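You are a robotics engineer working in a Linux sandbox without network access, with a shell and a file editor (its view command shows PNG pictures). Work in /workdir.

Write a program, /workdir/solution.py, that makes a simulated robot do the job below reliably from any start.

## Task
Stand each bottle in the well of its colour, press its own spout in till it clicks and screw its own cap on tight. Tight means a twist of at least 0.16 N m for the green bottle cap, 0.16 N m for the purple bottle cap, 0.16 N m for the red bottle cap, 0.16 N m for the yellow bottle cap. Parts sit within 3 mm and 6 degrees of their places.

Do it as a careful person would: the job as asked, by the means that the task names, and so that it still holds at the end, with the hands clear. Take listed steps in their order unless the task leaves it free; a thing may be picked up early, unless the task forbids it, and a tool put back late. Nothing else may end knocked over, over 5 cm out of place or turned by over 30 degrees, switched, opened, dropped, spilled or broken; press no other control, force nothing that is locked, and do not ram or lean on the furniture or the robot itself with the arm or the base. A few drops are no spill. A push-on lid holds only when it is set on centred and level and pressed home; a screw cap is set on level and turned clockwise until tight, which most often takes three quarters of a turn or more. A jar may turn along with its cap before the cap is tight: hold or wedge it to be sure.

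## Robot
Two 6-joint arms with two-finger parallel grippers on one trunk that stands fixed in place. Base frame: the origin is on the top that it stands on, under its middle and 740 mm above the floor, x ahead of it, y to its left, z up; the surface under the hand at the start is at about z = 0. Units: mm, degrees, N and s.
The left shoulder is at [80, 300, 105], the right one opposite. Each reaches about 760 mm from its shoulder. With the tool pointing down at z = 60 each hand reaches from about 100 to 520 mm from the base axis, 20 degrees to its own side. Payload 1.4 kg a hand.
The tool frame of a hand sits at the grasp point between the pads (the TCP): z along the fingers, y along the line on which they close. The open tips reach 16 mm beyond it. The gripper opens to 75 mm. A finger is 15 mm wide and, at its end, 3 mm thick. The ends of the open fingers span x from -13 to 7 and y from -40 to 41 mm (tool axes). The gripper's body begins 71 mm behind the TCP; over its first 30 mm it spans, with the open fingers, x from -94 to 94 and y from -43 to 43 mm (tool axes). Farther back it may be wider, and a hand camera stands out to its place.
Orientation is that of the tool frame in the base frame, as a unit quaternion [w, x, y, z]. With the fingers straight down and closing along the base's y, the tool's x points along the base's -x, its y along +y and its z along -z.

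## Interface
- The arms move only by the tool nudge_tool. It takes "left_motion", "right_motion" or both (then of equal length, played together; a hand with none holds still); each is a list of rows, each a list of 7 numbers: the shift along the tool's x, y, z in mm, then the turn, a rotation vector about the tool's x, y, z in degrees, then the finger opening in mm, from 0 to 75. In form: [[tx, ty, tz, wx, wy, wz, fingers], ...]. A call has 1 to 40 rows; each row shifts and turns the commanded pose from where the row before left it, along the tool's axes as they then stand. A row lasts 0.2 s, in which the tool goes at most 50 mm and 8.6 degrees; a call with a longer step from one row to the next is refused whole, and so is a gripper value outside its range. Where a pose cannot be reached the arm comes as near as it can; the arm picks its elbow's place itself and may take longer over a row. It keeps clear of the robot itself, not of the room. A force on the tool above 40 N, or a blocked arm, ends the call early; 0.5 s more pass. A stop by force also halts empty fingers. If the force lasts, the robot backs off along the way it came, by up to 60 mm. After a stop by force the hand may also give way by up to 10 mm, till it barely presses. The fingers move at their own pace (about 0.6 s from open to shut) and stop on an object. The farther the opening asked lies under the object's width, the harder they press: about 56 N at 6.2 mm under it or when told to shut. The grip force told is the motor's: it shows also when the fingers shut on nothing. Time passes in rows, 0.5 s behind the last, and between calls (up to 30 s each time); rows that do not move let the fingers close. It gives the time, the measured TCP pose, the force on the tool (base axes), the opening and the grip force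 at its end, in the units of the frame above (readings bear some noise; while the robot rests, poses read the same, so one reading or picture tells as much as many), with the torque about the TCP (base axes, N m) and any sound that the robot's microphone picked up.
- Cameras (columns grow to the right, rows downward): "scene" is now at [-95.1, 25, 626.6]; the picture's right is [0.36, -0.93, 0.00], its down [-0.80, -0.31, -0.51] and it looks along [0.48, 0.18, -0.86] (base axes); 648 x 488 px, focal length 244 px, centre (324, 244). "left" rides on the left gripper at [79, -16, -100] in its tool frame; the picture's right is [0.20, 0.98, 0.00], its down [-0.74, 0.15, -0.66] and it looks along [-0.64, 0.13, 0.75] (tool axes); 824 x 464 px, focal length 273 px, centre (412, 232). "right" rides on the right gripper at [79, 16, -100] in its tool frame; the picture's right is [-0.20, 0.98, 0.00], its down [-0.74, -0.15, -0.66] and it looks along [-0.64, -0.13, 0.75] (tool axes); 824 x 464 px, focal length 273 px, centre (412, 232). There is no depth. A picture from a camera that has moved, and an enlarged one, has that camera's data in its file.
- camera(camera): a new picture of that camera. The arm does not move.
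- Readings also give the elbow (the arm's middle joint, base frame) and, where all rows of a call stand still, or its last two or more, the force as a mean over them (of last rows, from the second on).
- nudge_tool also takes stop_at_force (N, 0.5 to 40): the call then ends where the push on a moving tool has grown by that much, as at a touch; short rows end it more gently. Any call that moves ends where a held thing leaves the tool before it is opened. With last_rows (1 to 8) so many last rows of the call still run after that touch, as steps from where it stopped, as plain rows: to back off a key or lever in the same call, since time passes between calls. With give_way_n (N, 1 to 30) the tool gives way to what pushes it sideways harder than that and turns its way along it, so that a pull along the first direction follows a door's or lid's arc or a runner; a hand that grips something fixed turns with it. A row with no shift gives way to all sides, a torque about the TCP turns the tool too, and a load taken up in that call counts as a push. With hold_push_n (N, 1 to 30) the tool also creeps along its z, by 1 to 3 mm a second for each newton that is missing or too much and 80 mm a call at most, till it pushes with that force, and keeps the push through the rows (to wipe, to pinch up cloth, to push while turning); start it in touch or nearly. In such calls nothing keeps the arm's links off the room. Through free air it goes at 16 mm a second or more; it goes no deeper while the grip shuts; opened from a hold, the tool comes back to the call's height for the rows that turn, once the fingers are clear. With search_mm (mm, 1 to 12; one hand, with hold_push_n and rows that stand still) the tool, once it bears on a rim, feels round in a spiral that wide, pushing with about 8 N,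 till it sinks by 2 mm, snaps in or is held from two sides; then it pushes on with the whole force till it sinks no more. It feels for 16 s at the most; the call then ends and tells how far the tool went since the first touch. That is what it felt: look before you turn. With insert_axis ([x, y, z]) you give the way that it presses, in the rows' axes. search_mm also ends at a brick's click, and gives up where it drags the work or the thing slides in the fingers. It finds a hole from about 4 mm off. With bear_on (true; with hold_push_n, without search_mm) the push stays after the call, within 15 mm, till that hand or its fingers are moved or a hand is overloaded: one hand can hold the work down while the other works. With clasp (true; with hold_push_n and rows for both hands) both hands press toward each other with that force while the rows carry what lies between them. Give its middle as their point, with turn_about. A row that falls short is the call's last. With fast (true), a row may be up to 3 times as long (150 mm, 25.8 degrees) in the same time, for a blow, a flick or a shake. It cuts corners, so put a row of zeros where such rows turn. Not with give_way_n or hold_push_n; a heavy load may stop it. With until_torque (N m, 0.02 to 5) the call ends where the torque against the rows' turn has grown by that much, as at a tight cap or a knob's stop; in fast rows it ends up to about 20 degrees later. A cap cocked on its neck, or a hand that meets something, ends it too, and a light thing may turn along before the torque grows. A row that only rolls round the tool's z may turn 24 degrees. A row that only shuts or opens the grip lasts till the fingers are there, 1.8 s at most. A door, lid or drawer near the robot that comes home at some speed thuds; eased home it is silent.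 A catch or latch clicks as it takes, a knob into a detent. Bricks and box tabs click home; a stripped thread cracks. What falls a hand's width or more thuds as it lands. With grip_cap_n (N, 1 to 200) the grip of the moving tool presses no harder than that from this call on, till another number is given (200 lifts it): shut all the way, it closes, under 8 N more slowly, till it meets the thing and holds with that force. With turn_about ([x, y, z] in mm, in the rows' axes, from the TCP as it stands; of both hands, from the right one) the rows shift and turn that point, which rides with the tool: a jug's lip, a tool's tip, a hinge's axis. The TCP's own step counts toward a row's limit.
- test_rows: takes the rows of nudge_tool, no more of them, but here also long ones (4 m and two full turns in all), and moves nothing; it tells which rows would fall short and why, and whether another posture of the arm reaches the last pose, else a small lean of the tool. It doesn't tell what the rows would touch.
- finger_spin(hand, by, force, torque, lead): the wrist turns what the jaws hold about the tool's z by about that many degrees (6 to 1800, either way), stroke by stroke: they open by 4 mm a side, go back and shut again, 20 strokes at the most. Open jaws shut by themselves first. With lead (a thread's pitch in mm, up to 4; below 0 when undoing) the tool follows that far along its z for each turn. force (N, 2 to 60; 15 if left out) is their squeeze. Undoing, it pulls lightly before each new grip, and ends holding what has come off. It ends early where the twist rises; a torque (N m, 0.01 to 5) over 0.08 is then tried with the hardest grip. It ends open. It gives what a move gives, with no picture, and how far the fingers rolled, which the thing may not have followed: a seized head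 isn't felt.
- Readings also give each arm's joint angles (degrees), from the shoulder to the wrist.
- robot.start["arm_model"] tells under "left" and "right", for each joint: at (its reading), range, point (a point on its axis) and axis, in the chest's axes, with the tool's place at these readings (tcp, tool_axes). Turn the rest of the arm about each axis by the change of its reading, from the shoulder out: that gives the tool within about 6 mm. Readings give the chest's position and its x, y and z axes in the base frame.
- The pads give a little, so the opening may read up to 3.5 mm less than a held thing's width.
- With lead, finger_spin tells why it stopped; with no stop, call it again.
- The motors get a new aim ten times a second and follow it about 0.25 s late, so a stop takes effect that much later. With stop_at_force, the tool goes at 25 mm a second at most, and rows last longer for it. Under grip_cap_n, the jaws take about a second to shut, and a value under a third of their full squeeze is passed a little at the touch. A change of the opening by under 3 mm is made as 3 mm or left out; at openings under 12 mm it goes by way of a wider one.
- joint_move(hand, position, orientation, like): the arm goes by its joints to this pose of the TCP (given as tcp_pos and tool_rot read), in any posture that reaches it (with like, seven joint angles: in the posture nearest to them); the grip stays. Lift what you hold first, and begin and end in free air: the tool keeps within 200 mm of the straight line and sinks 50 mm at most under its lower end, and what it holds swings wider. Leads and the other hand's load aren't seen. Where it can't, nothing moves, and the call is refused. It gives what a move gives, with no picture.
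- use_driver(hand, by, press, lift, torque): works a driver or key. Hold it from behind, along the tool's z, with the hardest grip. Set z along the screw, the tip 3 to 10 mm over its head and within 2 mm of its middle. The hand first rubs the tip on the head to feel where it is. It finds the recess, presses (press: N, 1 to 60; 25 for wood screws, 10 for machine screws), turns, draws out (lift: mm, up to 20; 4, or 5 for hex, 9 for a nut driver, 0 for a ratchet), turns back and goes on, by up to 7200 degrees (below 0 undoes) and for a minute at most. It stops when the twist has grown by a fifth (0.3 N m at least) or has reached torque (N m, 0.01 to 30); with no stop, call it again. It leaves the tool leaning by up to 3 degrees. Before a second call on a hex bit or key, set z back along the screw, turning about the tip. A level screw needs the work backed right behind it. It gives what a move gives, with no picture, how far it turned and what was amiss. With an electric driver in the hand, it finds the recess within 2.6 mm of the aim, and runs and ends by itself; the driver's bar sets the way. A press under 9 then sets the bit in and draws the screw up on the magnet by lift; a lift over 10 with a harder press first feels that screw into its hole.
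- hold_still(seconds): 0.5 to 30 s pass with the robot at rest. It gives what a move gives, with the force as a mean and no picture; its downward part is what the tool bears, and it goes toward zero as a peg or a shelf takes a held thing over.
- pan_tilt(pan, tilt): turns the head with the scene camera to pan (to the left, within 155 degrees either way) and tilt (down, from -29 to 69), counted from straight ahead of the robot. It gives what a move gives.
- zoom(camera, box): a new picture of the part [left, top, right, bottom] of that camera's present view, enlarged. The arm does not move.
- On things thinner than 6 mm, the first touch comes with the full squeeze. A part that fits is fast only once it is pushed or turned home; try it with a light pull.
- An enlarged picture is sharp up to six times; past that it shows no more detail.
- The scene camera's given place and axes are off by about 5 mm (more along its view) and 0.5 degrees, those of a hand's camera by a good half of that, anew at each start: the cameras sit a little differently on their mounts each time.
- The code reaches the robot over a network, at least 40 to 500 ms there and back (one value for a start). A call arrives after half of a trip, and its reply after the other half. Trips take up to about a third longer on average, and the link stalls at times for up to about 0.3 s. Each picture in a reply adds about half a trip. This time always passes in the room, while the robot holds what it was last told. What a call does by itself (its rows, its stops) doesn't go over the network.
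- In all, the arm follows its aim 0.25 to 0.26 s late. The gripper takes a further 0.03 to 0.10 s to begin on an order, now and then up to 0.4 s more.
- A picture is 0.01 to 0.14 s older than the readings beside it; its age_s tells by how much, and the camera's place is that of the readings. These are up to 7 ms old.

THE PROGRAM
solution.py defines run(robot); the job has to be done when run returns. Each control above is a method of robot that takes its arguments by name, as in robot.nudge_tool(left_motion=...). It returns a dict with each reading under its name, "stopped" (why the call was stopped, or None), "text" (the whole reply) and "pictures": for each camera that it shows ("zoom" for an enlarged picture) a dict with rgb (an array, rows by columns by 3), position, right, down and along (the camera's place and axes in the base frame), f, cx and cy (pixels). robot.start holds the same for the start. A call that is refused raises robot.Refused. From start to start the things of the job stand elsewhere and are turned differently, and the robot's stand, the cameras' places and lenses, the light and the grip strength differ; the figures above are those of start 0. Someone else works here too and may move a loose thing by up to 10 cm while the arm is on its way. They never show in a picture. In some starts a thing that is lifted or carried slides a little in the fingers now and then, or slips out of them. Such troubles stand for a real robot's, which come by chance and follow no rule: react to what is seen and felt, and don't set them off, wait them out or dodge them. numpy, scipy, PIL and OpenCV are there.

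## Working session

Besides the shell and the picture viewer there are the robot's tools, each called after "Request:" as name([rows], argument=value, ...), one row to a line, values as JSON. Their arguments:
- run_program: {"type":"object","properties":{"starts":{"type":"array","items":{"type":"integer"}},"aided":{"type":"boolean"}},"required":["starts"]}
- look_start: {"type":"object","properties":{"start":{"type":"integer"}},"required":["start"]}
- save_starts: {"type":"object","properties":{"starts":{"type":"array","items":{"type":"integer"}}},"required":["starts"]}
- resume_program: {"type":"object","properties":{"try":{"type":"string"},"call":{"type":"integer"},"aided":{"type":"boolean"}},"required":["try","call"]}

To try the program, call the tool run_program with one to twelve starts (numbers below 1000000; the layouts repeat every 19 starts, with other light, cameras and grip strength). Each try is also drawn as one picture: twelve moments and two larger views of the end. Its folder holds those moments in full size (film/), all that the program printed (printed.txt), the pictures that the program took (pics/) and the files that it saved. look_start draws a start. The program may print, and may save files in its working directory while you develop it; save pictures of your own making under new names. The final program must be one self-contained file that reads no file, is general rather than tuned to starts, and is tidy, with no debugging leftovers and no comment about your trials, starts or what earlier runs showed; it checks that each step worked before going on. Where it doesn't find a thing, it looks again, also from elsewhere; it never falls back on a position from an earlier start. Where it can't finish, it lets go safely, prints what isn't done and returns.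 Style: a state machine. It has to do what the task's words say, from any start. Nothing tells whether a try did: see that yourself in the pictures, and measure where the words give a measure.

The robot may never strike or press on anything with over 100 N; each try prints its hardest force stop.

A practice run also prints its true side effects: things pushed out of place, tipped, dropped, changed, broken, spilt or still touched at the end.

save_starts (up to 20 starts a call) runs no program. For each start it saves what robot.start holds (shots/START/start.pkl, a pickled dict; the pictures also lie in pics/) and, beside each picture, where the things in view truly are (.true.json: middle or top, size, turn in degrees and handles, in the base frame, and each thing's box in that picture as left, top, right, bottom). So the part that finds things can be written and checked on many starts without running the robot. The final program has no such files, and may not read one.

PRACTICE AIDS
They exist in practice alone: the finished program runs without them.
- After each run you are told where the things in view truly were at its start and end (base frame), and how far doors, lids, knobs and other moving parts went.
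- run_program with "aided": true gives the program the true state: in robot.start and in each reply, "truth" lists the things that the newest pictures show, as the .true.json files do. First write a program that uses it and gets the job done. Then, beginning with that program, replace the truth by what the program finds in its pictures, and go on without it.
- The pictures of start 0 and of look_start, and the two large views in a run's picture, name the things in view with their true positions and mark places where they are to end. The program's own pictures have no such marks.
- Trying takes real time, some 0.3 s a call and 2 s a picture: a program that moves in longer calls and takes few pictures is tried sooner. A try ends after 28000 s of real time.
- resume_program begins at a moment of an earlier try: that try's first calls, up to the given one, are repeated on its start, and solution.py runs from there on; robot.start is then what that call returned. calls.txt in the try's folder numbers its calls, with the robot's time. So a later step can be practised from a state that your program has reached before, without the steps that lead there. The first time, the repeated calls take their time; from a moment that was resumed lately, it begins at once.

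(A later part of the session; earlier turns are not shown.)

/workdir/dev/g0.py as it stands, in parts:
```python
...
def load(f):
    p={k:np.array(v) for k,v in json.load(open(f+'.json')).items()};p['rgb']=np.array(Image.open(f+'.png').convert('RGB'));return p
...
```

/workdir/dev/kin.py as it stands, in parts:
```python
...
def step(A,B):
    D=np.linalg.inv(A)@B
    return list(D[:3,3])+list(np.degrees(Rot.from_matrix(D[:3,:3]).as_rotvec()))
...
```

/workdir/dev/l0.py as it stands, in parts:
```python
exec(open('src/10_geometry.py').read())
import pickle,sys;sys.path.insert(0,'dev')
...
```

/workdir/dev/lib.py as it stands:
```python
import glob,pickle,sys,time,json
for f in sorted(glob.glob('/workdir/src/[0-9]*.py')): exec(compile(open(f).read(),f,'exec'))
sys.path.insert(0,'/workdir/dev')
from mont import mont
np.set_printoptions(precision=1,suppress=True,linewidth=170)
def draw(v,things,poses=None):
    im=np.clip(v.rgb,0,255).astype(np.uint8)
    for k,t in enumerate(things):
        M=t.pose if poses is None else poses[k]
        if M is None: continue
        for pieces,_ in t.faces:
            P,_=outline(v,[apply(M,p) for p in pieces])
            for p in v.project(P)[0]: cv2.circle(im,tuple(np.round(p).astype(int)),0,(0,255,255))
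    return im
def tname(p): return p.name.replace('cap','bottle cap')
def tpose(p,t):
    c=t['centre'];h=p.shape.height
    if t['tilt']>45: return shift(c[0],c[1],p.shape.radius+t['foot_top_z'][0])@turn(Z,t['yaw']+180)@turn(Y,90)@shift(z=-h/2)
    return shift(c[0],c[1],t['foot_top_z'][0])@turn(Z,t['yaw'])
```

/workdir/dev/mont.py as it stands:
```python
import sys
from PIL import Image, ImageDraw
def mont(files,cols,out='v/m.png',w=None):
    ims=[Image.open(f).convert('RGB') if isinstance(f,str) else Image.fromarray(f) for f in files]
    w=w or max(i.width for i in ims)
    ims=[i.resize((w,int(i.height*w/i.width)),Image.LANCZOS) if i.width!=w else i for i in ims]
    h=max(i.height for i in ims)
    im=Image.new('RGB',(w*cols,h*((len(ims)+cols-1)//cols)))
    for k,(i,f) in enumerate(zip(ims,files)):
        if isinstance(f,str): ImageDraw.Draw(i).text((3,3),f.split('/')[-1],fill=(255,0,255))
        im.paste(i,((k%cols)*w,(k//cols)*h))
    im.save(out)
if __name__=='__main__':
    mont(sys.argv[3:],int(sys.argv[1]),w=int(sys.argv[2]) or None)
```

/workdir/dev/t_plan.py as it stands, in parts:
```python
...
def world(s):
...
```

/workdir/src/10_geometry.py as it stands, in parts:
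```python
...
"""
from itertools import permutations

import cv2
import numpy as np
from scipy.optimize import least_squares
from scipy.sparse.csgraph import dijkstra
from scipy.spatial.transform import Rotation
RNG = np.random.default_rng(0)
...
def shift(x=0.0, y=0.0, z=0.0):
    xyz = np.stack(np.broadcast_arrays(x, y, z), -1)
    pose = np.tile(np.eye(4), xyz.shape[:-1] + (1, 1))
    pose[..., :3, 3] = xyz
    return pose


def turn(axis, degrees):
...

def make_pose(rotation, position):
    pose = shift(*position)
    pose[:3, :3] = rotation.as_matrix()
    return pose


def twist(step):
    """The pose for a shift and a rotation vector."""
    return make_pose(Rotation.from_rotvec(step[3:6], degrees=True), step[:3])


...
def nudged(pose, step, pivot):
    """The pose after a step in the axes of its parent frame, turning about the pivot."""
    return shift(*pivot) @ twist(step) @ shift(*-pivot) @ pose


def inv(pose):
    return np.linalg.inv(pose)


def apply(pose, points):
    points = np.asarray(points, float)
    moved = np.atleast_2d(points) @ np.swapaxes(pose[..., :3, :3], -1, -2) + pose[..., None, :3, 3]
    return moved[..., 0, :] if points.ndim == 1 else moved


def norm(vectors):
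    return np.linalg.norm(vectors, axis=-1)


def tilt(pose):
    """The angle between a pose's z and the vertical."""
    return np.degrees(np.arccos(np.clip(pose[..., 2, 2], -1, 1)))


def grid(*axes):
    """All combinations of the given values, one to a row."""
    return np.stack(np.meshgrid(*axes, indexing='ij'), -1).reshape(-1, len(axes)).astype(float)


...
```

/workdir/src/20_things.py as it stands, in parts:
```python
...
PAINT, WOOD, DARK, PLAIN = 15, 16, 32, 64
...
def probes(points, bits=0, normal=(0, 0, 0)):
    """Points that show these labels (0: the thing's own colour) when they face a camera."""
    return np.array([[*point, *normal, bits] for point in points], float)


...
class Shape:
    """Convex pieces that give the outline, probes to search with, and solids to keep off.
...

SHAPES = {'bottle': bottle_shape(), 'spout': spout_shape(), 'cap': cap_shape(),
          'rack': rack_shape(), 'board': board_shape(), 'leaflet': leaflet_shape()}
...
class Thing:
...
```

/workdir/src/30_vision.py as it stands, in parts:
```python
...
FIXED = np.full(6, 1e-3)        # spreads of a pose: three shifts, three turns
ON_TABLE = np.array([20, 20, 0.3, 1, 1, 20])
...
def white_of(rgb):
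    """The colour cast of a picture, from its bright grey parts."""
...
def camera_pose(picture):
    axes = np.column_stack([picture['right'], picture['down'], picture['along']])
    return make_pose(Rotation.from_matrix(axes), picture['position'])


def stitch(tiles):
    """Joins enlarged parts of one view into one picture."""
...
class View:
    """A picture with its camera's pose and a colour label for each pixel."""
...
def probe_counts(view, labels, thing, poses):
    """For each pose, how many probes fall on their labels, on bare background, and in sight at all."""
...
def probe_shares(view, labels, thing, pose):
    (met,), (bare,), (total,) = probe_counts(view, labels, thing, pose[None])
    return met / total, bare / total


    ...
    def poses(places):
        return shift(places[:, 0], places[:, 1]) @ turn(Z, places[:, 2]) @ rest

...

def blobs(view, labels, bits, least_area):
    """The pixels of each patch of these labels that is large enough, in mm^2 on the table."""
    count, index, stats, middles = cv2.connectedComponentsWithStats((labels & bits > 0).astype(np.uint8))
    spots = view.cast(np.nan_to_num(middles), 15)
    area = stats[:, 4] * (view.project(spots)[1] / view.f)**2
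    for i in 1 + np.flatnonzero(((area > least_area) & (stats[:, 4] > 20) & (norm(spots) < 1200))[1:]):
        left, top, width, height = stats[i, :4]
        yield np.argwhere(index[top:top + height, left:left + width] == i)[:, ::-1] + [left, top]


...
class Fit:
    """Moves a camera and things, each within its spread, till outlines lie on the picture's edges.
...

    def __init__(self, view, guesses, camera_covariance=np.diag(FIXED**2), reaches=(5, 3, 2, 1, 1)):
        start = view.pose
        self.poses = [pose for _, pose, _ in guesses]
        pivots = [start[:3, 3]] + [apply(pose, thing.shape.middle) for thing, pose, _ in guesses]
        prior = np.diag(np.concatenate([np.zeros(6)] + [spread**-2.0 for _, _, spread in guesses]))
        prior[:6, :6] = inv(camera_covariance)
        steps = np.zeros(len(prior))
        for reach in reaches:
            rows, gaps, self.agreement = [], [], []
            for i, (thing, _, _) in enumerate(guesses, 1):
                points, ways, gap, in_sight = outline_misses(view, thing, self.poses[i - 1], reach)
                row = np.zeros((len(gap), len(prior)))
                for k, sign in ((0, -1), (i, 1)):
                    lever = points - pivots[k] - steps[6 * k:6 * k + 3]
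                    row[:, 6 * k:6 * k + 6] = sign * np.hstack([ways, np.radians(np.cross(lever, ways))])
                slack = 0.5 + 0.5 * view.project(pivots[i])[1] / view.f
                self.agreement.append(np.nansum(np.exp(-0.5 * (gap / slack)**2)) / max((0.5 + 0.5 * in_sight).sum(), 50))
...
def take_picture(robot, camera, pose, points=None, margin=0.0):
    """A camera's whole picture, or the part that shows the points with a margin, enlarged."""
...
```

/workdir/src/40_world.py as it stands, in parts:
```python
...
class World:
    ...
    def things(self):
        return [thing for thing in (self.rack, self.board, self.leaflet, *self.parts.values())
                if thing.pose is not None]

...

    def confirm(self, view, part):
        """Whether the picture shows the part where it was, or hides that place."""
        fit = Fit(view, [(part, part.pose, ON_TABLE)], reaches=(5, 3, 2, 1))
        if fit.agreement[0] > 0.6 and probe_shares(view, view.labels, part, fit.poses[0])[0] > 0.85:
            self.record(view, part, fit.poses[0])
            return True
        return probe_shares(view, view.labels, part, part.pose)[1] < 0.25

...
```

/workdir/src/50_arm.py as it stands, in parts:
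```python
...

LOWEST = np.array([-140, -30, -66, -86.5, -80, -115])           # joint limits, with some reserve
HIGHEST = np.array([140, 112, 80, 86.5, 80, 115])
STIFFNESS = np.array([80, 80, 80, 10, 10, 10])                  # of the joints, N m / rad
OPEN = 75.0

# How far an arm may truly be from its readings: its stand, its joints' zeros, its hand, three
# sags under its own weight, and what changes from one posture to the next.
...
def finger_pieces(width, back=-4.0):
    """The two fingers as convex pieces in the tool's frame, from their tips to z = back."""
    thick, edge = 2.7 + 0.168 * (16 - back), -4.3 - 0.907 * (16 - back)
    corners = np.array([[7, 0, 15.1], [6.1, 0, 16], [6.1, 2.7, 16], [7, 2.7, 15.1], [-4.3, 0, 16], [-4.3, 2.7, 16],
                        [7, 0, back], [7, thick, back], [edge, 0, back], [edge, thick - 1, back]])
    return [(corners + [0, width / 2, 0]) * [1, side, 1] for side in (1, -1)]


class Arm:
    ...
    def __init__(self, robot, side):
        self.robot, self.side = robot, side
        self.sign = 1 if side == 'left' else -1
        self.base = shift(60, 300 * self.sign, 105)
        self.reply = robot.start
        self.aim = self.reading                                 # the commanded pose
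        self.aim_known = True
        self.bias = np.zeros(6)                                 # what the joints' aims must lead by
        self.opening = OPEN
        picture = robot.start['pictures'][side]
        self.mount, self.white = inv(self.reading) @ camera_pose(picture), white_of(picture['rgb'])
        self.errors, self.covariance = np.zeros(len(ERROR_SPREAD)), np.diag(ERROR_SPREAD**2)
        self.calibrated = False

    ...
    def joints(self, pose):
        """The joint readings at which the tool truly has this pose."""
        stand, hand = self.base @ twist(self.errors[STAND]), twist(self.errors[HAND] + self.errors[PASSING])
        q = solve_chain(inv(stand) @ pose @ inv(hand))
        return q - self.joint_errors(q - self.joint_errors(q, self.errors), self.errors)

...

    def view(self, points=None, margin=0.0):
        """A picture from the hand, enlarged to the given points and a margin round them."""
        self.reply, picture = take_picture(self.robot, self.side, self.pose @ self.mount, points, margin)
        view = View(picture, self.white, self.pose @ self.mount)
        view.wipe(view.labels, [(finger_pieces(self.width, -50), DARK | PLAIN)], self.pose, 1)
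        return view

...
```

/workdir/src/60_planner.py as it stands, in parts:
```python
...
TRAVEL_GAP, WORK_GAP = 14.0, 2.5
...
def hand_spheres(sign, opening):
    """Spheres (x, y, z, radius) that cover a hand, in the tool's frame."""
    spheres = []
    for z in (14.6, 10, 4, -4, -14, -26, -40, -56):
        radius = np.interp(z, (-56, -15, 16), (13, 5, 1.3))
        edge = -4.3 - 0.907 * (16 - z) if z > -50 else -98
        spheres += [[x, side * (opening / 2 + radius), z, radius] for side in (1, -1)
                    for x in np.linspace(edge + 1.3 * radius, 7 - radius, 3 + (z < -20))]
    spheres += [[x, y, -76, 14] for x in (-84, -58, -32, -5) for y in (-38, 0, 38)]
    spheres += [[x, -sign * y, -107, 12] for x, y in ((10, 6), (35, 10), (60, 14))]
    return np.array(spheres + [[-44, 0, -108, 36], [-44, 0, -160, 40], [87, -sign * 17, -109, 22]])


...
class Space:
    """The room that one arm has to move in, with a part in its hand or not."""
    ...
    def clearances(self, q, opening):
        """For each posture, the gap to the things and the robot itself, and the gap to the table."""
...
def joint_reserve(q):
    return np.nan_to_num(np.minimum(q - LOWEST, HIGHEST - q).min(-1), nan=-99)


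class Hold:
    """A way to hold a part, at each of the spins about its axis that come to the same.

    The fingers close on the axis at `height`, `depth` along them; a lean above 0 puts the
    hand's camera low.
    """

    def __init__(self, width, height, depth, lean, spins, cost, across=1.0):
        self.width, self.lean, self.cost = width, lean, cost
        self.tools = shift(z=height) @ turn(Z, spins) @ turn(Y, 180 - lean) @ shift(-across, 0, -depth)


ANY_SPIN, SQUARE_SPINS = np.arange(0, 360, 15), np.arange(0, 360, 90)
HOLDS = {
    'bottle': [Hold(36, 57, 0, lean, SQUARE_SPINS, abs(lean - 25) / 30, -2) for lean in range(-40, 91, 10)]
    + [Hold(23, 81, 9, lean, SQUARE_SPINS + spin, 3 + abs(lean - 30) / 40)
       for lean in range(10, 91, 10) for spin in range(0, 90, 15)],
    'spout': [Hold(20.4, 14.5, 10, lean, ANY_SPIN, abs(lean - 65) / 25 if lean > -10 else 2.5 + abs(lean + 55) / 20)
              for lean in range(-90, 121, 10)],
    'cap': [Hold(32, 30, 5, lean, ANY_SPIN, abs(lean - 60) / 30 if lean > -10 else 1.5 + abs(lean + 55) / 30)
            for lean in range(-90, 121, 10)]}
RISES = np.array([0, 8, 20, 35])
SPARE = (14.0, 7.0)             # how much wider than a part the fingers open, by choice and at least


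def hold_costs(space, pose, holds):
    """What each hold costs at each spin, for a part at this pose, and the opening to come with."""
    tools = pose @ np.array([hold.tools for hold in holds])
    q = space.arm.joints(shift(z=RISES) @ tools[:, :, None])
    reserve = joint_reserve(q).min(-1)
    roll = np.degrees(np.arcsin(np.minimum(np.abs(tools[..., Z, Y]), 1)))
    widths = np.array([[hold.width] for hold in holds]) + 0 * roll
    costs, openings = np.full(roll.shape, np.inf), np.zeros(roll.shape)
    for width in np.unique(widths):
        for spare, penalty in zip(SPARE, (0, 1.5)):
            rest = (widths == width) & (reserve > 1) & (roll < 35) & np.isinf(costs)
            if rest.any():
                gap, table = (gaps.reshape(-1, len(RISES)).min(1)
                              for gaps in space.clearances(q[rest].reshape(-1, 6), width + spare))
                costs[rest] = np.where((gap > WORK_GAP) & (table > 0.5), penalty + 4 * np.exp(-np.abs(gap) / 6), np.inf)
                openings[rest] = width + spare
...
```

View /workdir/start0/pics/000_left.png

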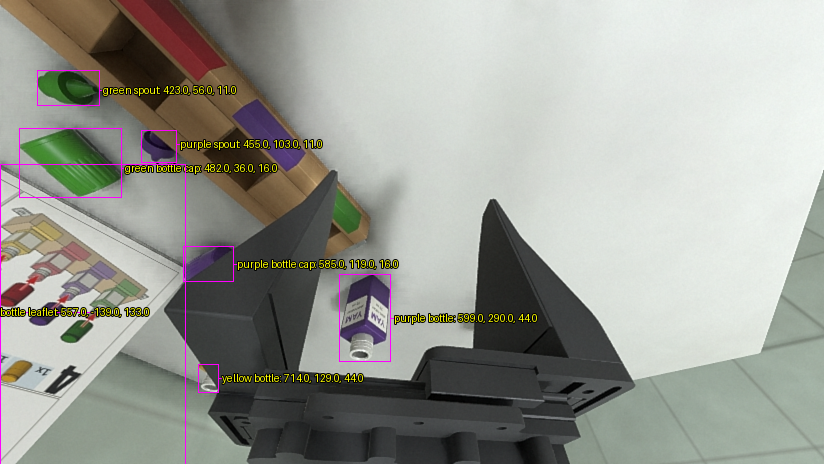

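```bash
cd /workdir && python - <<'E'
import re
def sub(f,a,b,n=1):
    s=open(f).read();assert a in s,(f,a);open(f,'w').write(s.replace(a,b,n))
sub('src/10_geometry.py',"from itertools import permutations\n","from collections import Counter\nfrom itertools import permutations\n")
sub('src/10_geometry.py',"from scipy.optimize import least_squares\n","")
sub('src/10_geometry.py','''def make_pose(rotation, position):
    pose = shift(*position)
    pose[:3, :3] = rotation.as_matrix()
    return pose


def twist(step):
    """The pose for a shift and a rotation vector."""
    return make_pose(Rotation.from_rotvec(step[3:6], degrees=True), step[:3])
''','''def make_pose(rotation, position):
    pose = shift(*np.transpose(position))
    pose[..., :3, :3] = rotation.as_matrix()
    return pose


def twist(step):
    """The pose for a shift and a rotation vector."""
    return make_pose(Rotation.from_rotvec(step[..., 3:], degrees=True), step[..., :3])
''')
sub('src/20_things.py',"SHAPES = {'bottle'","SHAPES = {'fingers': Shape([], [probes([[0, 0, 0]])], []),\n          'bottle'")
sub('src/30_vision.py',"reaches=(5, 3, 2, 1, 1)):\n        start = view.pose","reaches=(5, 3, 2, 1, 1),\n                 first=np.zeros(6)):\n        start = view.pose")
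sub('src/30_vision.py',"        steps = np.zeros(len(prior))\n","        steps = np.append(first, np.zeros(len(prior) - 6))\n        view.pose = nudged(start, first, pivots[0])\n")
sub('src/30_vision.py',"def blobs(",'''def likely_step(view, thing, covariance):
    """The step of the camera, within its doubt, that brings a thing's probes onto their labels."""
    root, best = np.linalg.cholesky(covariance), np.zeros(6)
    for scale in (1.3, 0.6, 0.4, 0.25, 0.15):
        tried = best + scale * RNG.normal(size=(1500, 6))
        moves = nudged(np.eye(4), tried @ root.T, view.pose[:3, 3])
        met, bare, _ = probe_counts(view, view.labels, thing, inv(moves) @ thing.pose)
        best = tried[np.argsort(bare - met + 0.15 * norm(tried)**2)[:8]].mean(0)
    return root @ best


def blobs(''')
E
cat >> src/50_arm.py <<'E'
E
python - <<'E'
def sub(f,a,b,n=1):
    s=open(f).read();assert a in s,(f,a);open(f,'w').write(s.replace(a,b,n))
f='/workdir/src/50_arm.py'
sub(f,"    def view(self, points=None",'''    def find_mount(self):
        """Finds how the camera sits on the hand from the fingertips' outline, if that is clear."""
        fingers = Thing('fingers')
        fingers.faces = [(finger_pieces(self.width, -25), DARK)]
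        self.reply, picture = take_picture(self.robot, self.side, self.mount, np.vstack(finger_pieces(self.width, 6)), 7)
        view = View(picture, self.white, self.mount)
        fits = [Fit(view, [(fingers, np.eye(4), FIXED)], MOUNT_DOUBT, (4, 3, 2, 1, 0.5, 0.5), first)
                for first in np.vstack([np.zeros(6), 4 * np.eye(6)[:3], -4 * np.eye(6)[:3]])]
        best = max(fits, key=lambda fit: fit.agreement[0])
        if best.agreement[0] > 0.6:
            self.mount, self.mount_known = best.camera, True

    def view(self, points=None''')
sub(f,"        self.calibrated = False","        self.mount_known = self.calibrated = False")
sub(f,"OPEN = 75.0\n","OPEN = 75.0\nMOUNT_DOUBT = np.diag([4, 4, 4, 0.3, 0.3, 0.3])**2\n")
E
cat > dev/t_mount.py <<'E'
exec(open('dev/lib.py').read())
Zs=pickle.load(open(glob.glob('runs/*_start12/log.pkl')[0],'rb'))
ims=[]
def f(p,w,M,white):
    fingers=Thing('fingers');fingers.faces=[(finger_pieces(w,-25),DARK)]
    view=View(p,white,inv(M)@camera_pose(p))
    fits=[Fit(view,[(fingers,np.eye(4),FIXED)],MOUNT_DOUBT,(4,3,2,1,.5,.5),first) for first in np.vstack([np.zeros(6),4*np.eye(6)[:3],-4*np.eye(6)[:3]])]
    b=max(fits,key=lambda f:f.agreement[0]);print(w,b.step.round(2),np.sqrt(np.diag(b.covariance)).round(2),np.round([f.agreement[0] for f in fits],2))
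    view.pose=b.camera;ims.append(draw(view,[fingers],[np.eye(4)]))
np.set_printoptions(precision=2)
for z in Zs[:3]: f(z[3][1],z[1],z[2],white_of(z[3][0]['rgb']))
mont(ims,2)
E
python dev/t_mount.py
```

```text
74.9 [ 1.17  1.97 -1.25 -0.07  0.02  0.01] [0.54 0.72 0.52 0.23 0.28 0.24] [1.   1.   0.99 1.   0.99 0.04 1.  ]
49.9 [ 1.08  2.06 -1.22 -0.01  0.03 -0.01] [0.54 0.64 0.62 0.23 0.28 0.26] [0.83 0.82 0.83 0.83 0.83 0.01 0.82]
25.0 [ 0.51  2.34 -0.34  0.02  0.03 -0.02] [0.67 0.54 1.05 0.25 0.29 0.27] [0.83 0.83 0.83 0.83 0.83 0.83 0.83]
```

View /workdir/v/m.png

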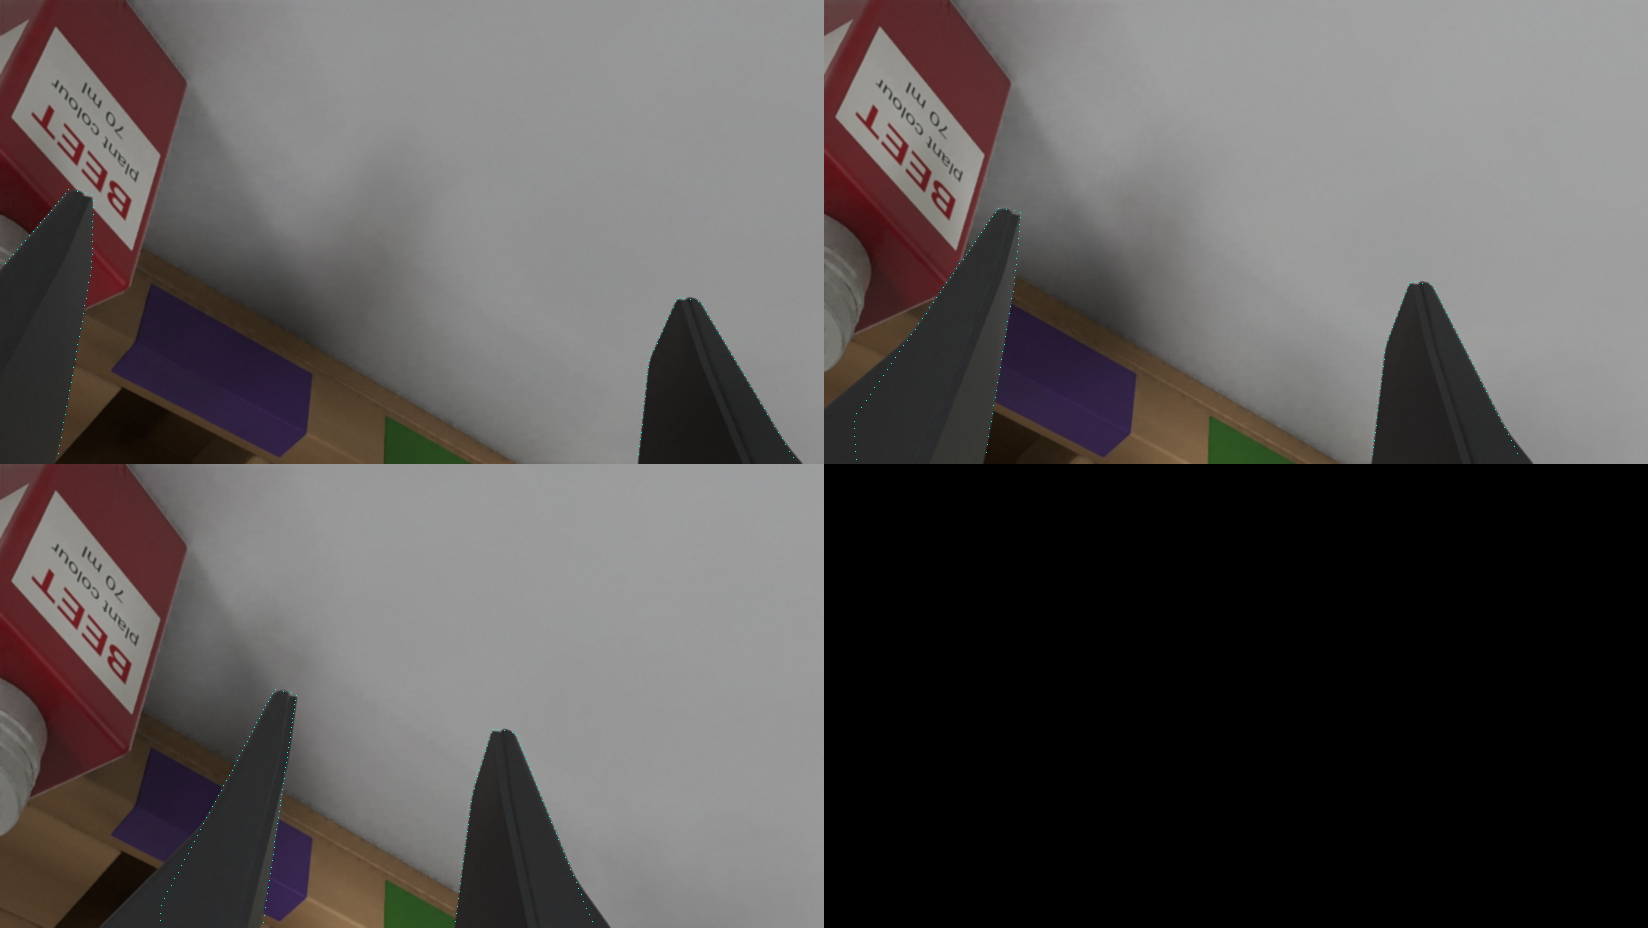

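```bash
cd /workdir && python - <<'E'
def sub(f,a,b,n=1):
    s=open(f).read();assert a in s,(f,a);open(f,'w').write(s.replace(a,b,n))
f='src/40_world.py'
sub(f,"    def confirm(self, view, part):",'''    def sight(self, view, doubt):
        """Fits the camera, within its doubt, together with all that is in plain sight."""
        guesses = []
        for thing in self.things():
            if thing.held is None and thing is not self.leaflet:
                spread = FIXED if thing is self.rack else SEATED if thing.placed else ON_TABLE
                if probe_shares(view, view.labels, thing, thing.pose)[0] > 0.2:
                    guesses.append((thing, thing.pose, spread))
        fit = Fit(view, guesses, doubt, (3, 2, 1))
        guesses = [(thing, pose, spread) for (thing, _, spread), pose, agreement in zip(guesses, fit.poses, fit.agreement)
                   if agreement > (0.2 if thing is self.rack or thing.placed else 0.5)]
        fit = Fit(view, guesses, doubt, (2, 1, 0.6), fit.step)
        for (thing, _, _), pose in zip(guesses, fit.poses):
            thing.pose = pose
        return fit

    def confirm(self, view, part):''')
sub('src/30_vision.py',"LEVEL = ","SEATED = np.array([0.7, 0.7, 0.2, 0.3, 0.3, 1.5])\nLEVEL = ")
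sub('src/30_vision.py',"            rows, gaps, self.agreement = [], [], []","            rows, gaps, self.agreement = [np.zeros((0, len(prior)))], [[]], []")
f='src/60_planner.py'
s=open(f).read();s=s[:s.index('class Hold:')]
s+='''class Hold:
    """A way to hold a part: the tool's pose in the part's frame, at each spin that comes to the same."""

    def __init__(self, width, tool, spins, cost=0.0, fits=True):
        self.width, self.cost, self.fits = width, cost, fits
        self.tools = turn(Z, spins) @ tool


def pinch(height, depth, lean, across=1.0):
    """The fingers close on a part's axis at a height, `depth` along them. A lean above 0 puts the camera low."""
    return shift(z=height) @ turn(Y, 180 - lean) @ shift(-across, 0, -depth)


def end_holds(length, depth):
    """Holds by the two ends, which serve only to lay a part elsewhere."""
    return [Hold(length, shift(z=length / 2) @ turn(X, way) @ shift(-1, 0, -depth), ANY_SPIN, 4, fits=False)
            for way in (90, -90)]


ANY_SPIN, SQUARE_SPINS = np.arange(0, 360, 15), np.arange(0, 360, 90)
HOLDS = {
    'bottle': [Hold(36, pinch(57, 0, lean, -2), SQUARE_SPINS, abs(lean - 25) / 30) for lean in range(-90, 91, 10)]
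    + [Hold(23, turn(Z, spin) @ pinch(81, 9, lean), SQUARE_SPINS, 3 + abs(lean - 30) / 40)
       for lean in range(10, 91, 10) for spin in range(0, 90, 15)],
    'spout': [Hold(20.4, pinch(14.5, 10, lean), ANY_SPIN, abs(lean - 65) / 25 if lean > -10 else 2.5 + abs(lean + 55) / 20)
              for lean in range(-120, 121, 10)] + end_holds(32, 10),
    'cap': [Hold(32, pinch(30, 5, lean), ANY_SPIN, abs(lean - 60) / 30 if lean > -10 else 1.5 + abs(lean + 55) / 30)
            for lean in range(-120, 121, 10)] + end_holds(44, 5)}
RISES = np.array([0, 8, 20, 35])
SPARE = (14.0, 7.0)             # how much wider than a part the fingers open, by choice and at least


def hold_costs(space, poses, holds, rises=RISES, most_roll=35):
    """What each hold costs at each spin, for a part at these poses, and the opening to come with."""
    tools = poses[..., None, None, :, :] @ np.array([hold.tools for hold in holds])
    roll = np.degrees(np.arcsin(np.minimum(np.abs(tools[..., Z, Y]), 1)))
    q = np.full(roll.shape + (len(rises), 6), np.nan)
    level = (roll < most_roll) & (tools[..., Z, Z] < 0.3)
    q[level] = space.arm.joints(shift(z=rises) @ tools[level][:, None])
    reserve = joint_reserve(q).min(-1)
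    widths = np.array([[hold.width] for hold in holds]) + 0 * roll
    costs, openings = np.full(roll.shape, np.inf), np.zeros(roll.shape)
    for width in np.unique(widths):
        for spare, penalty in zip(SPARE, (0, 1.5)):
            rest = (widths == width) & (reserve > 1) & np.isinf(costs)
            if rest.any():
                gap, table = (gaps.reshape(-1, len(rises)).min(1)
                              for gaps in space.clearances(q[rest].reshape(-1, 6), width + spare))
                costs[rest] = np.where((gap > WORK_GAP) & (table > 0.5), penalty + 4 * np.exp(-np.abs(gap) / 6), np.inf)
                openings[rest] = width + spare
    strain = np.nan_to_num((q[..., 0, 4] / 70)**2 + (q[..., 0, 5] / 130)**2)
    return costs + 3 * np.exp(-np.maximum(reserve, 0) / 4) + roll / 8 + strain, openings


def lookouts(space, point, distances, gap, count=3000):
    """Free postures in which the hand's camera has the point in good view."""
    around = turn(Z, RNG.uniform(0, 360, count)) @ turn(X, RNG.uniform(115, 180, count)) @ turn(Z, RNG.uniform(0, 360, count))
    aside = turn(X, RNG.uniform(-28, -5, count)) @ turn(Y, RNG.uniform(-20, 20, count))
    q = space.arm.joints(shift(*point) @ around @ shift(z=-RNG.uniform(*distances, count)) @ aside @ inv(space.arm.mount))
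    q = q[joint_reserve(q) > 3]
    return q[space.gaps(q, space.arm.opening) > gap]
'''
open(f,'w').write(s)
E
cat > dev/t_plan2.py <<'E'
exec(open('dev/t_plan.py').read().split("if __name__")[0])
for s in map(int,sys.argv[1:]):
    t0=time.time();w,arms=world(s);out=[]
    def pick(p,ign=()):
        return min(hold_costs(Space(w,a,o,[p,*ign]),p.pose,HOLDS[p.kind])[0].min() for a,o in(arms,arms[::-1]))
    L=[p for p in w.parts.values() if p.kind!='bottle'];now={p:pick(p) for p in L}
    for c in COLOURS: w.parts['bottle',c].pose=w.rack.pose@w.wells[c]
    for p in L:
        c=pick(p)
        if c>99: out.append(f'{p.name}: now {now[p]:.0f} alone {pick(p,L):.0f} bare {pick(p,w.parts.values()):.0f};')
    print(s,f'{time.time()-t0:.0f}s',' '.join(out))
E
python dev/t_plan2.py $(seq 0 18)
```

```text
0 1s purple cap: now 0 alone 1 bare 0;
1 1s yellow spout: now inf alone inf bare inf;
2 1s red cap: now inf alone inf bare inf; yellow cap: now inf alone inf bare inf; purple spout: now inf alone inf bare inf; red spout: now inf alone inf bare inf;
3 1s green spout: now inf alone inf bare inf;
4 1s 
5 1s 
6 1s 
7 1s 
8 0s red cap: now inf alone inf bare inf; purple spout: now 0 alone inf bare 0; red spout: now inf alone inf bare inf;
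9 1s 
10 1s 
11 1s 
12 1s 
13 1s 
14 0s green cap: now inf alone inf bare inf; red cap: now inf alone inf bare inf; yellow cap: now inf alone inf bare inf;
15 1s yellow spout: now inf alone inf bare inf;
16 1s green spout: now inf alone inf bare inf;
17 1s 
18 1s 
```

```bash
cd /workdir && python - <<'E'
exec(open('dev/lib.py').read())
d=pickle.load(open('data/m0.pkl','rb'));p=stitch(d['tiles']);print(p['rgb'].shape)
import os
print(os.listdir('runs/006_start12'),os.listdir('runs/006_start12/pics')[:40])
cv2.imwrite('v/a.png',p['rgb'][...,::-1])
E
```

```text
(1461, 1940, 3)
['film', 'calls.txt', 'solution.py', 'printed.txt', 'pics', 'log.pkl', 'film.png'] ['289_left.json', '300_zoom.png', '292_left.png', '000_scene.png', '000_left.json', '000_left.png', '290_zoom.png', '296_zoom.png', '000_scene.json', '299_left.json', '300_zoom.json', '000_right.png', '293_zoom.png', '290_zoom.json', '293_zoom.json', '295_left.png', '292_left.json', '289_left.png', '296_zoom.json', '299_left.png', '295_left.json', '000_right.json']
```

View /workdir/v/a.png

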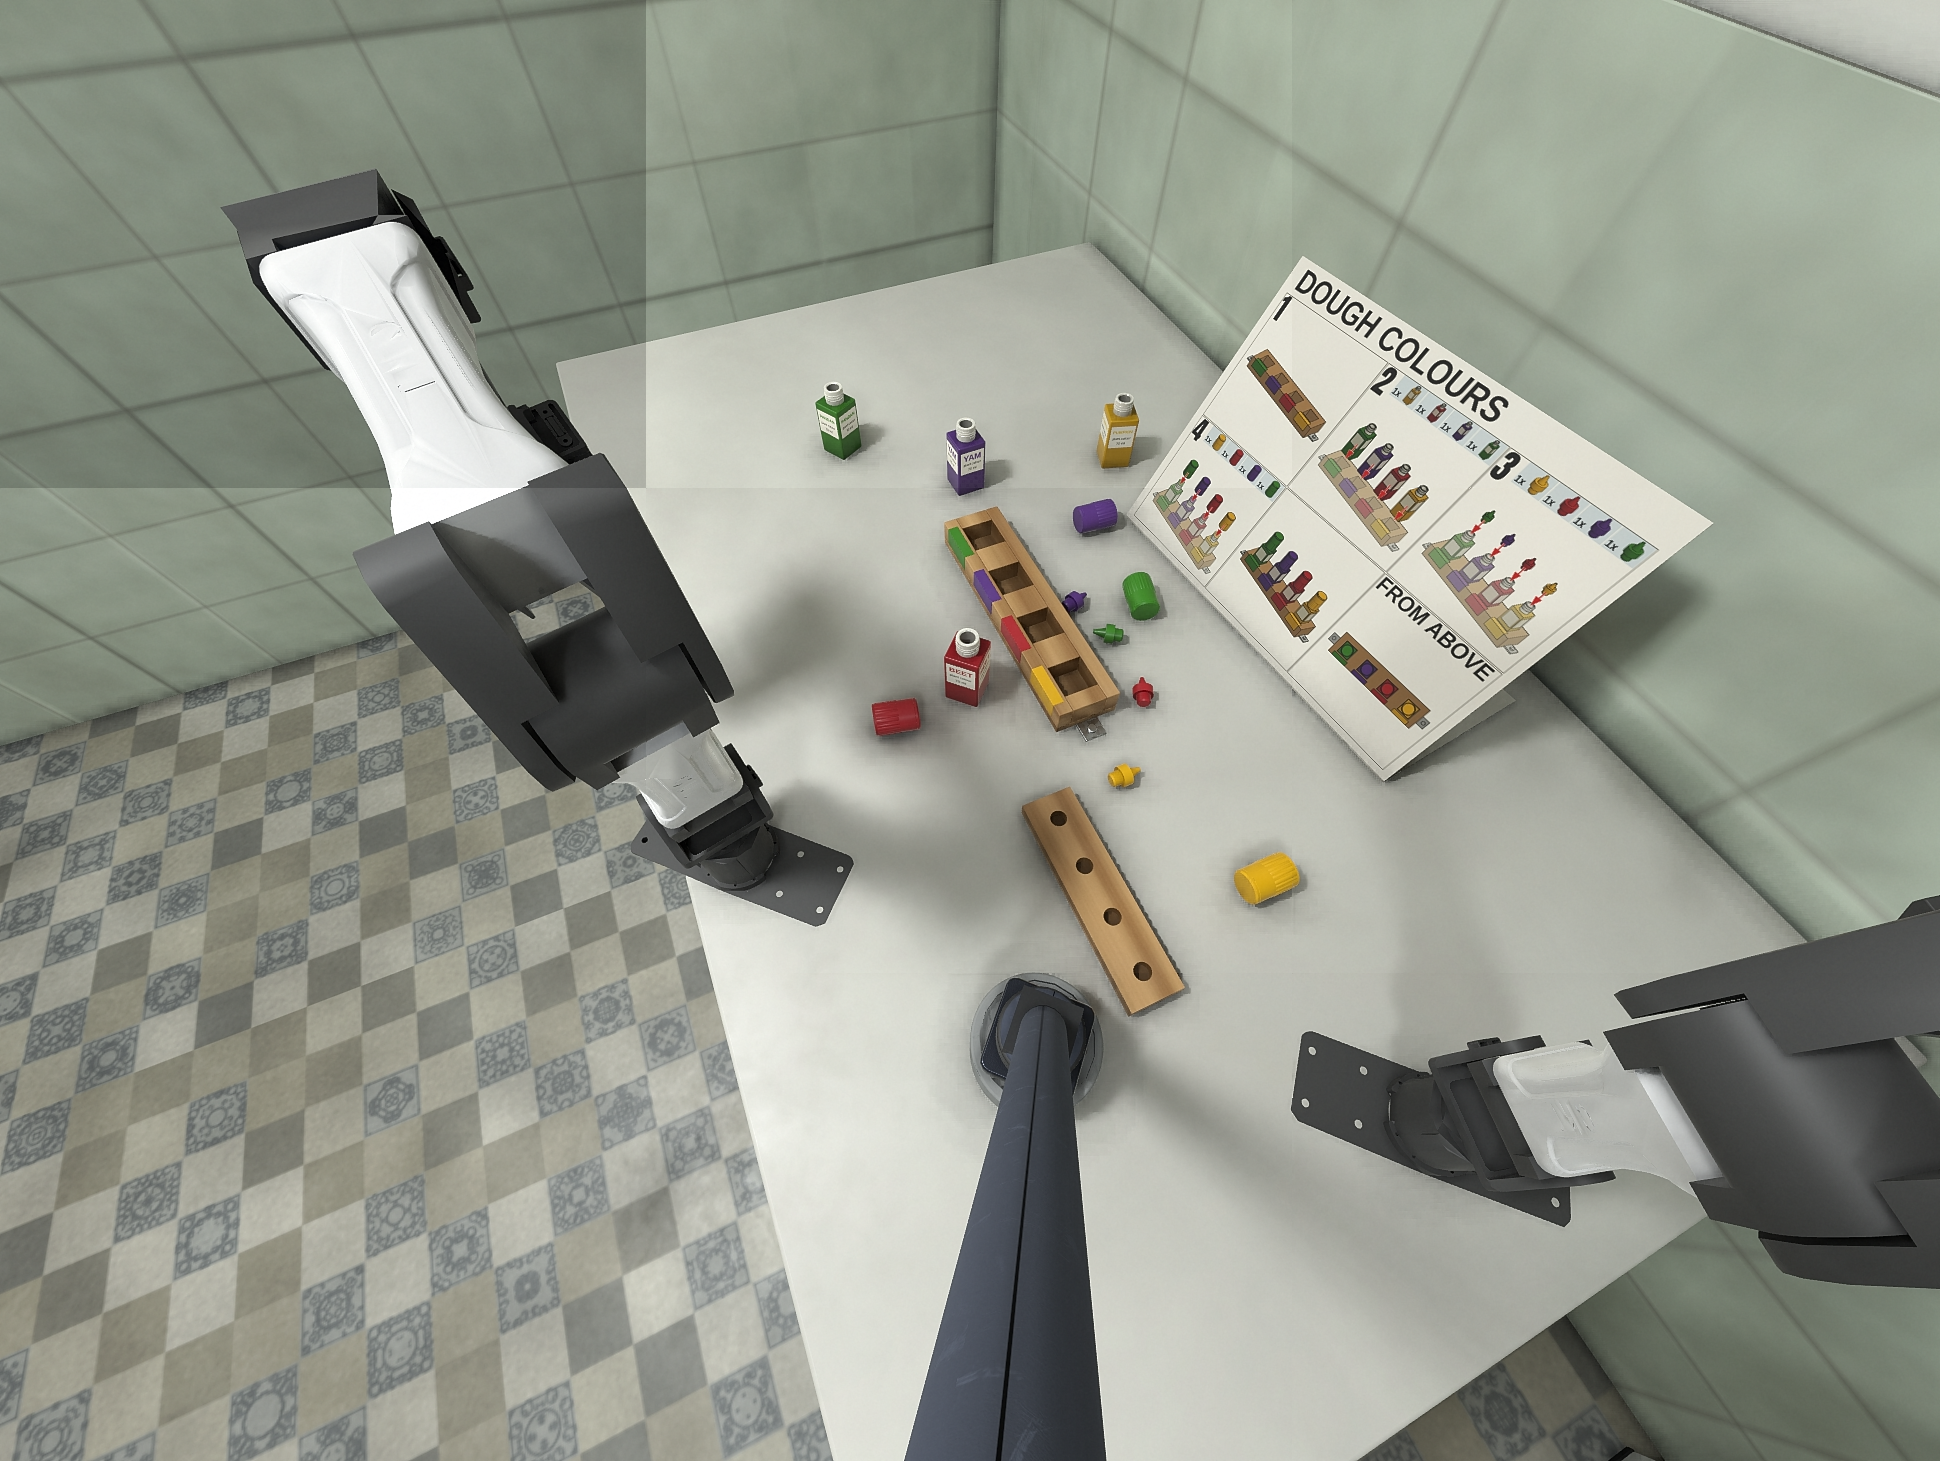

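```bash
cd /workdir && python - <<'E'
def sub(f,a,b,n=1):
    s=open(f).read();assert a in s,(f,a);open(f,'w').write(s.replace(a,b,n))
f='src/60_planner.py'
sub(f,"    return np.array(spheres + [[-44, 0, -108, 36], [-44, 0, -160, 40], [87, -sign * 17, -109, 22]])",
"""    camera = shift(87, -sign * 17, -109) @ turn(Z, -11.5 * sign) @ turn(Y, -41)
    spheres += [[*corner, 8] for corner in apply(camera, grid(*[[-7, 7]] * 3))]
    return np.array(spheres + [[-44, 0, -108, 36], [-44, 0, -160, 40]])""")
sub(f,"for x, y in ((10, 6), (35, 10), (60, 14))","for x, y in ((10, 6), (35, 10), (60, 14))")
s=open(f).read();a=s.index('def end_holds');b=s.index('def lookouts')
s=s[:a]+'''def end_pinches(length, depth):
    return [shift(z=length / 2) @ turn(X, way) @ shift(-1, 0, -depth) for way in (90, -90)]


ANY_SPIN, SQUARE_SPINS = np.arange(0, 360, 15), np.arange(0, 360, 90)
FLAT_LEANS = np.array([-155, -150, -145, -140, -130, 130, 140, 145, 150, 155])

# Holds with which a part can be fitted, and further ones that serve only to lay it elsewhere.
HOLDS = {
    'bottle': [Hold(36, pinch(57, 0, lean, -2), SQUARE_SPINS, abs(lean - 25) / 30) for lean in range(-90, 91, 10)]
    + [Hold(23, turn(Z, spin) @ pinch(81, 9, lean), SQUARE_SPINS, 3 + abs(lean - 30) / 40)
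       for lean in range(10, 91, 10) for spin in range(0, 90, 15)],
    'spout': [Hold(20.4, pinch(14.5, 10, lean), ANY_SPIN, abs(lean - 65) / 25 if lean > -10 else 2.5 + abs(lean + 55) / 20)
              for lean in range(-120, 121, 10)],
    'cap': [Hold(32, pinch(30, 5, lean), ANY_SPIN, abs(lean - 60) / 30 if lean > -10 else 1.5 + abs(lean + 55) / 30)
            for lean in range(-120, 121, 10)]}
SPARE_HOLDS = {
    'bottle': [Hold(23, turn(Z, spin) @ pinch(82, 14, lean), SQUARE_SPINS, 6)
               for lean in range(72, 91, 3) for spin in range(0, 90, 5)],
    'spout': [Hold(20.4, pinch(14.5, depth, lean), ANY_SPIN, depth / 4)
              for lean in (*FLAT_LEANS, *(FLAT_LEANS + 180)) for depth in (11, 15)]
    + [Hold(10, pinch(21.5, 15, lean), ANY_SPIN, 4) for lean in range(-30, 31, 15)]
    + [Hold(13.5, pinch(4, 12, lean), ANY_SPIN, 5) for lean in range(-150, 151, 15) if abs(lean) > 50]
    + [Hold(32, tool, ANY_SPIN, 5) for depth in (10, 14) for tool in end_pinches(32, depth)],
    'cap': [Hold(32, pinch(height, 11, lean), ANY_SPIN, 3) for lean in (*FLAT_LEANS, *(FLAT_LEANS + 180))
            for height in (7, 22, 37)]
    + [Hold(44, tool, np.arange(0, 360, 15) + spin, 3 + depth / 6)
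       for depth in (5, 12, 18) for tool in end_pinches(44, depth) for spin in (0, 5, 10) for spin in [spin]]}
RISES = np.array([0, 8, 20, 35])
SKEWS = np.array([0, -12, 12, -24, 24])                         # a part turns square as the fingers close


def raised(tools, rise, back):
    """The tool lifted, and by a share of that drawn back."""
    way = np.array([0, 0, 1]) - back * tools[..., :3, Z] * [1, 1, 0]
    return shift(*np.moveaxis(way * np.asarray(rise)[..., None], -1, 0)) @ tools


def hold_costs(space, poses, holds, rises=RISES, back=0.5, spares=(14, 7), most_roll=35):
    """What each hold costs at each spin, for a part at these poses, and the opening to come with."""
    tools = poses[..., None, None, :, :] @ np.array([hold.tools for hold in holds])
    roll = np.degrees(np.arcsin(np.minimum(np.abs(tools[..., Z, Y]), 1)))
    q = np.full(roll.shape + (len(rises), 6), np.nan)
    level = (roll < most_roll) & (tools[..., Z, Z] < 0.3)
    q[level] = space.arm.joints(raised(tools[level][:, None], rises, back))
    reserve = joint_reserve(q).min(-1)
    widths = np.array([[hold.width] for hold in holds]) + 0 * roll
    costs, openings = np.full(roll.shape, np.inf), np.zeros(roll.shape)
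    for width in np.unique(widths):
        for spare in spares:
            rest = (widths == width) & (reserve > 0.5) & (costs > 3)
            if rest.any():
                gap, table = (gaps.reshape(-1, len(rises)).min(1)
                              for gaps in space.clearances(q[rest].reshape(-1, 6), width + spare))
                cost = np.where((gap > 0) & (table > 0.5), 12 / spare + 8 * np.exp(-np.abs(gap) / 4), np.inf)
                openings[rest] = np.where(cost < costs[rest], width + spare, openings[rest])
                costs[rest] = np.minimum(cost, costs[rest])
    strain = np.nan_to_num((q[..., 0, 4] / 70)**2 + (q[..., 0, 5] / 130)**2)
    return costs + 3 * np.exp(-np.maximum(reserve, 0) / 4) + roll / 8 + strain, openings


'''+s[b:]
open(f,'w').write(s)
sub('src/50_arm.py',"[-140, -30, -66,","[-140, -30, -71,")
E
cat > dev/t_plan2.py <<'E'
exec(open('dev/t_plan.py').read().split("if __name__")[0])
for s in map(int,sys.argv[1:]):
    t0=time.time();w,arms=world(s);out=[]
    def pick(p,ign=(),H=None):
        H=H or HOLDS[p.kind]+SPARE_HOLDS[p.kind];R=[]
        for a,o in(arms,arms[::-1]):
            P=shift(*p.middle)@turn(Z,SKEWS)@shift(*-p.middle)@p.pose
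            c=np.concatenate([hold_costs(Space(w,a,o,[p,*ign]),P[:1],H)[0],hold_costs(Space(w,a,o,ign),P[1:],H,spares=(16,24))[0]+abs(SKEWS[1:,None,None])/8])
            c=c+np.array([h.cost for h in H])[:,None];i=np.unravel_index(c.argmin(),c.shape);T=P[i[0]]@H[i[1]].tools[i[2]]
            R.append((c[i],f'{a.side[0]} w{H[i[1]].width} sk{SKEWS[i[0]]} pitch{tilt(T)-90:.0f} roll{np.degrees(np.arcsin(T[2,1])):.0f} z{T[2,3]:.0f} n{np.isfinite(c).sum()}'))
        return min(R)
    L=[p for p in w.parts.values() if p.kind!='bottle'];now={p:pick(p) for p in L}
    for c in COLOURS:
        p=w.parts['bottle',c]
        if pick(p,H=HOLDS['bottle'])[0]>7: out.append(f'\n  {p.name} {pick(p)}')
    for c in COLOURS: w.parts['bottle',c].pose=w.rack.pose@w.wells[c]
    for p in L:
        c=pick(p)
        if c[0]>7: out.append(f'\n  {p.name}: {c[0]:.0f} {c[1]} | now {now[p][0]:.0f} {now[p][1]} | alone {pick(p,L)[0]:.0f} bare {pick(p,w.parts.values())[0]:.0f};')
    print(s,f'{time.time()-t0:.0f}s',' '.join(out))
E
python dev/t_plan2.py $(seq 0 18)
```

```text
0 15s 
  purple cap: 7 l w44 sk0 pitch70 roll-0 z20 n44 | now 3 l w32 sk0 pitch60 roll0 z21 n76 | alone 5 bare 3;
1 21s 
  yellow spout: inf l w20.4 sk0 pitch-30 roll0 z17 n0 | now 10 l w10 sk0 pitch60 roll0 z43 n32 | alone inf bare 10;
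2 7s 
3 14s 
  green spout: 9 l w32 sk-12 pitch45 roll0 z21 n4 | now 9 l w32 sk-12 pitch45 roll0 z21 n4 | alone 9 bare 9;
4 11s 
  yellow bottle (np.float64(inf), 'l w36 sk0 pitch0 roll0 z59 n0')
5 14s 
  green spout: 7 l w20.4 sk24 pitch70 roll0 z19 n33 | now 7 l w20.4 sk24 pitch70 roll0 z19 n33 | alone 6 bare 6;
6 14s 
7 11s 
8 8s 
  purple spout: 8 r w20.4 sk-24 pitch60 roll0 z19 n18 | now 4 r w20.4 sk0 pitch60 roll0 z19 n31 | alone 7 bare 4;
9 10s 
10 12s 
11 13s 
12 13s 
13 12s 
14 7s 
  green cap: 11 r w44 sk24 pitch35 roll0 z27 n2 | now 11 r w44 sk24 pitch35 roll0 z27 n2 | alone 10 bare 10;
15 16s 
  yellow spout: 11 l w32 sk-24 pitch45 roll-0 z21 n23 | now 11 l w32 sk-24 pitch45 roll-0 z21 n17 | alone 11 bare 11;
16 14s 
  green spout: inf l w20.4 sk0 pitch-30 roll0 z17 n0 | now 9 l w10 sk0 pitch75 roll0 z44 n35 | alone inf bare 9;
17 12s 
18 12s 
```

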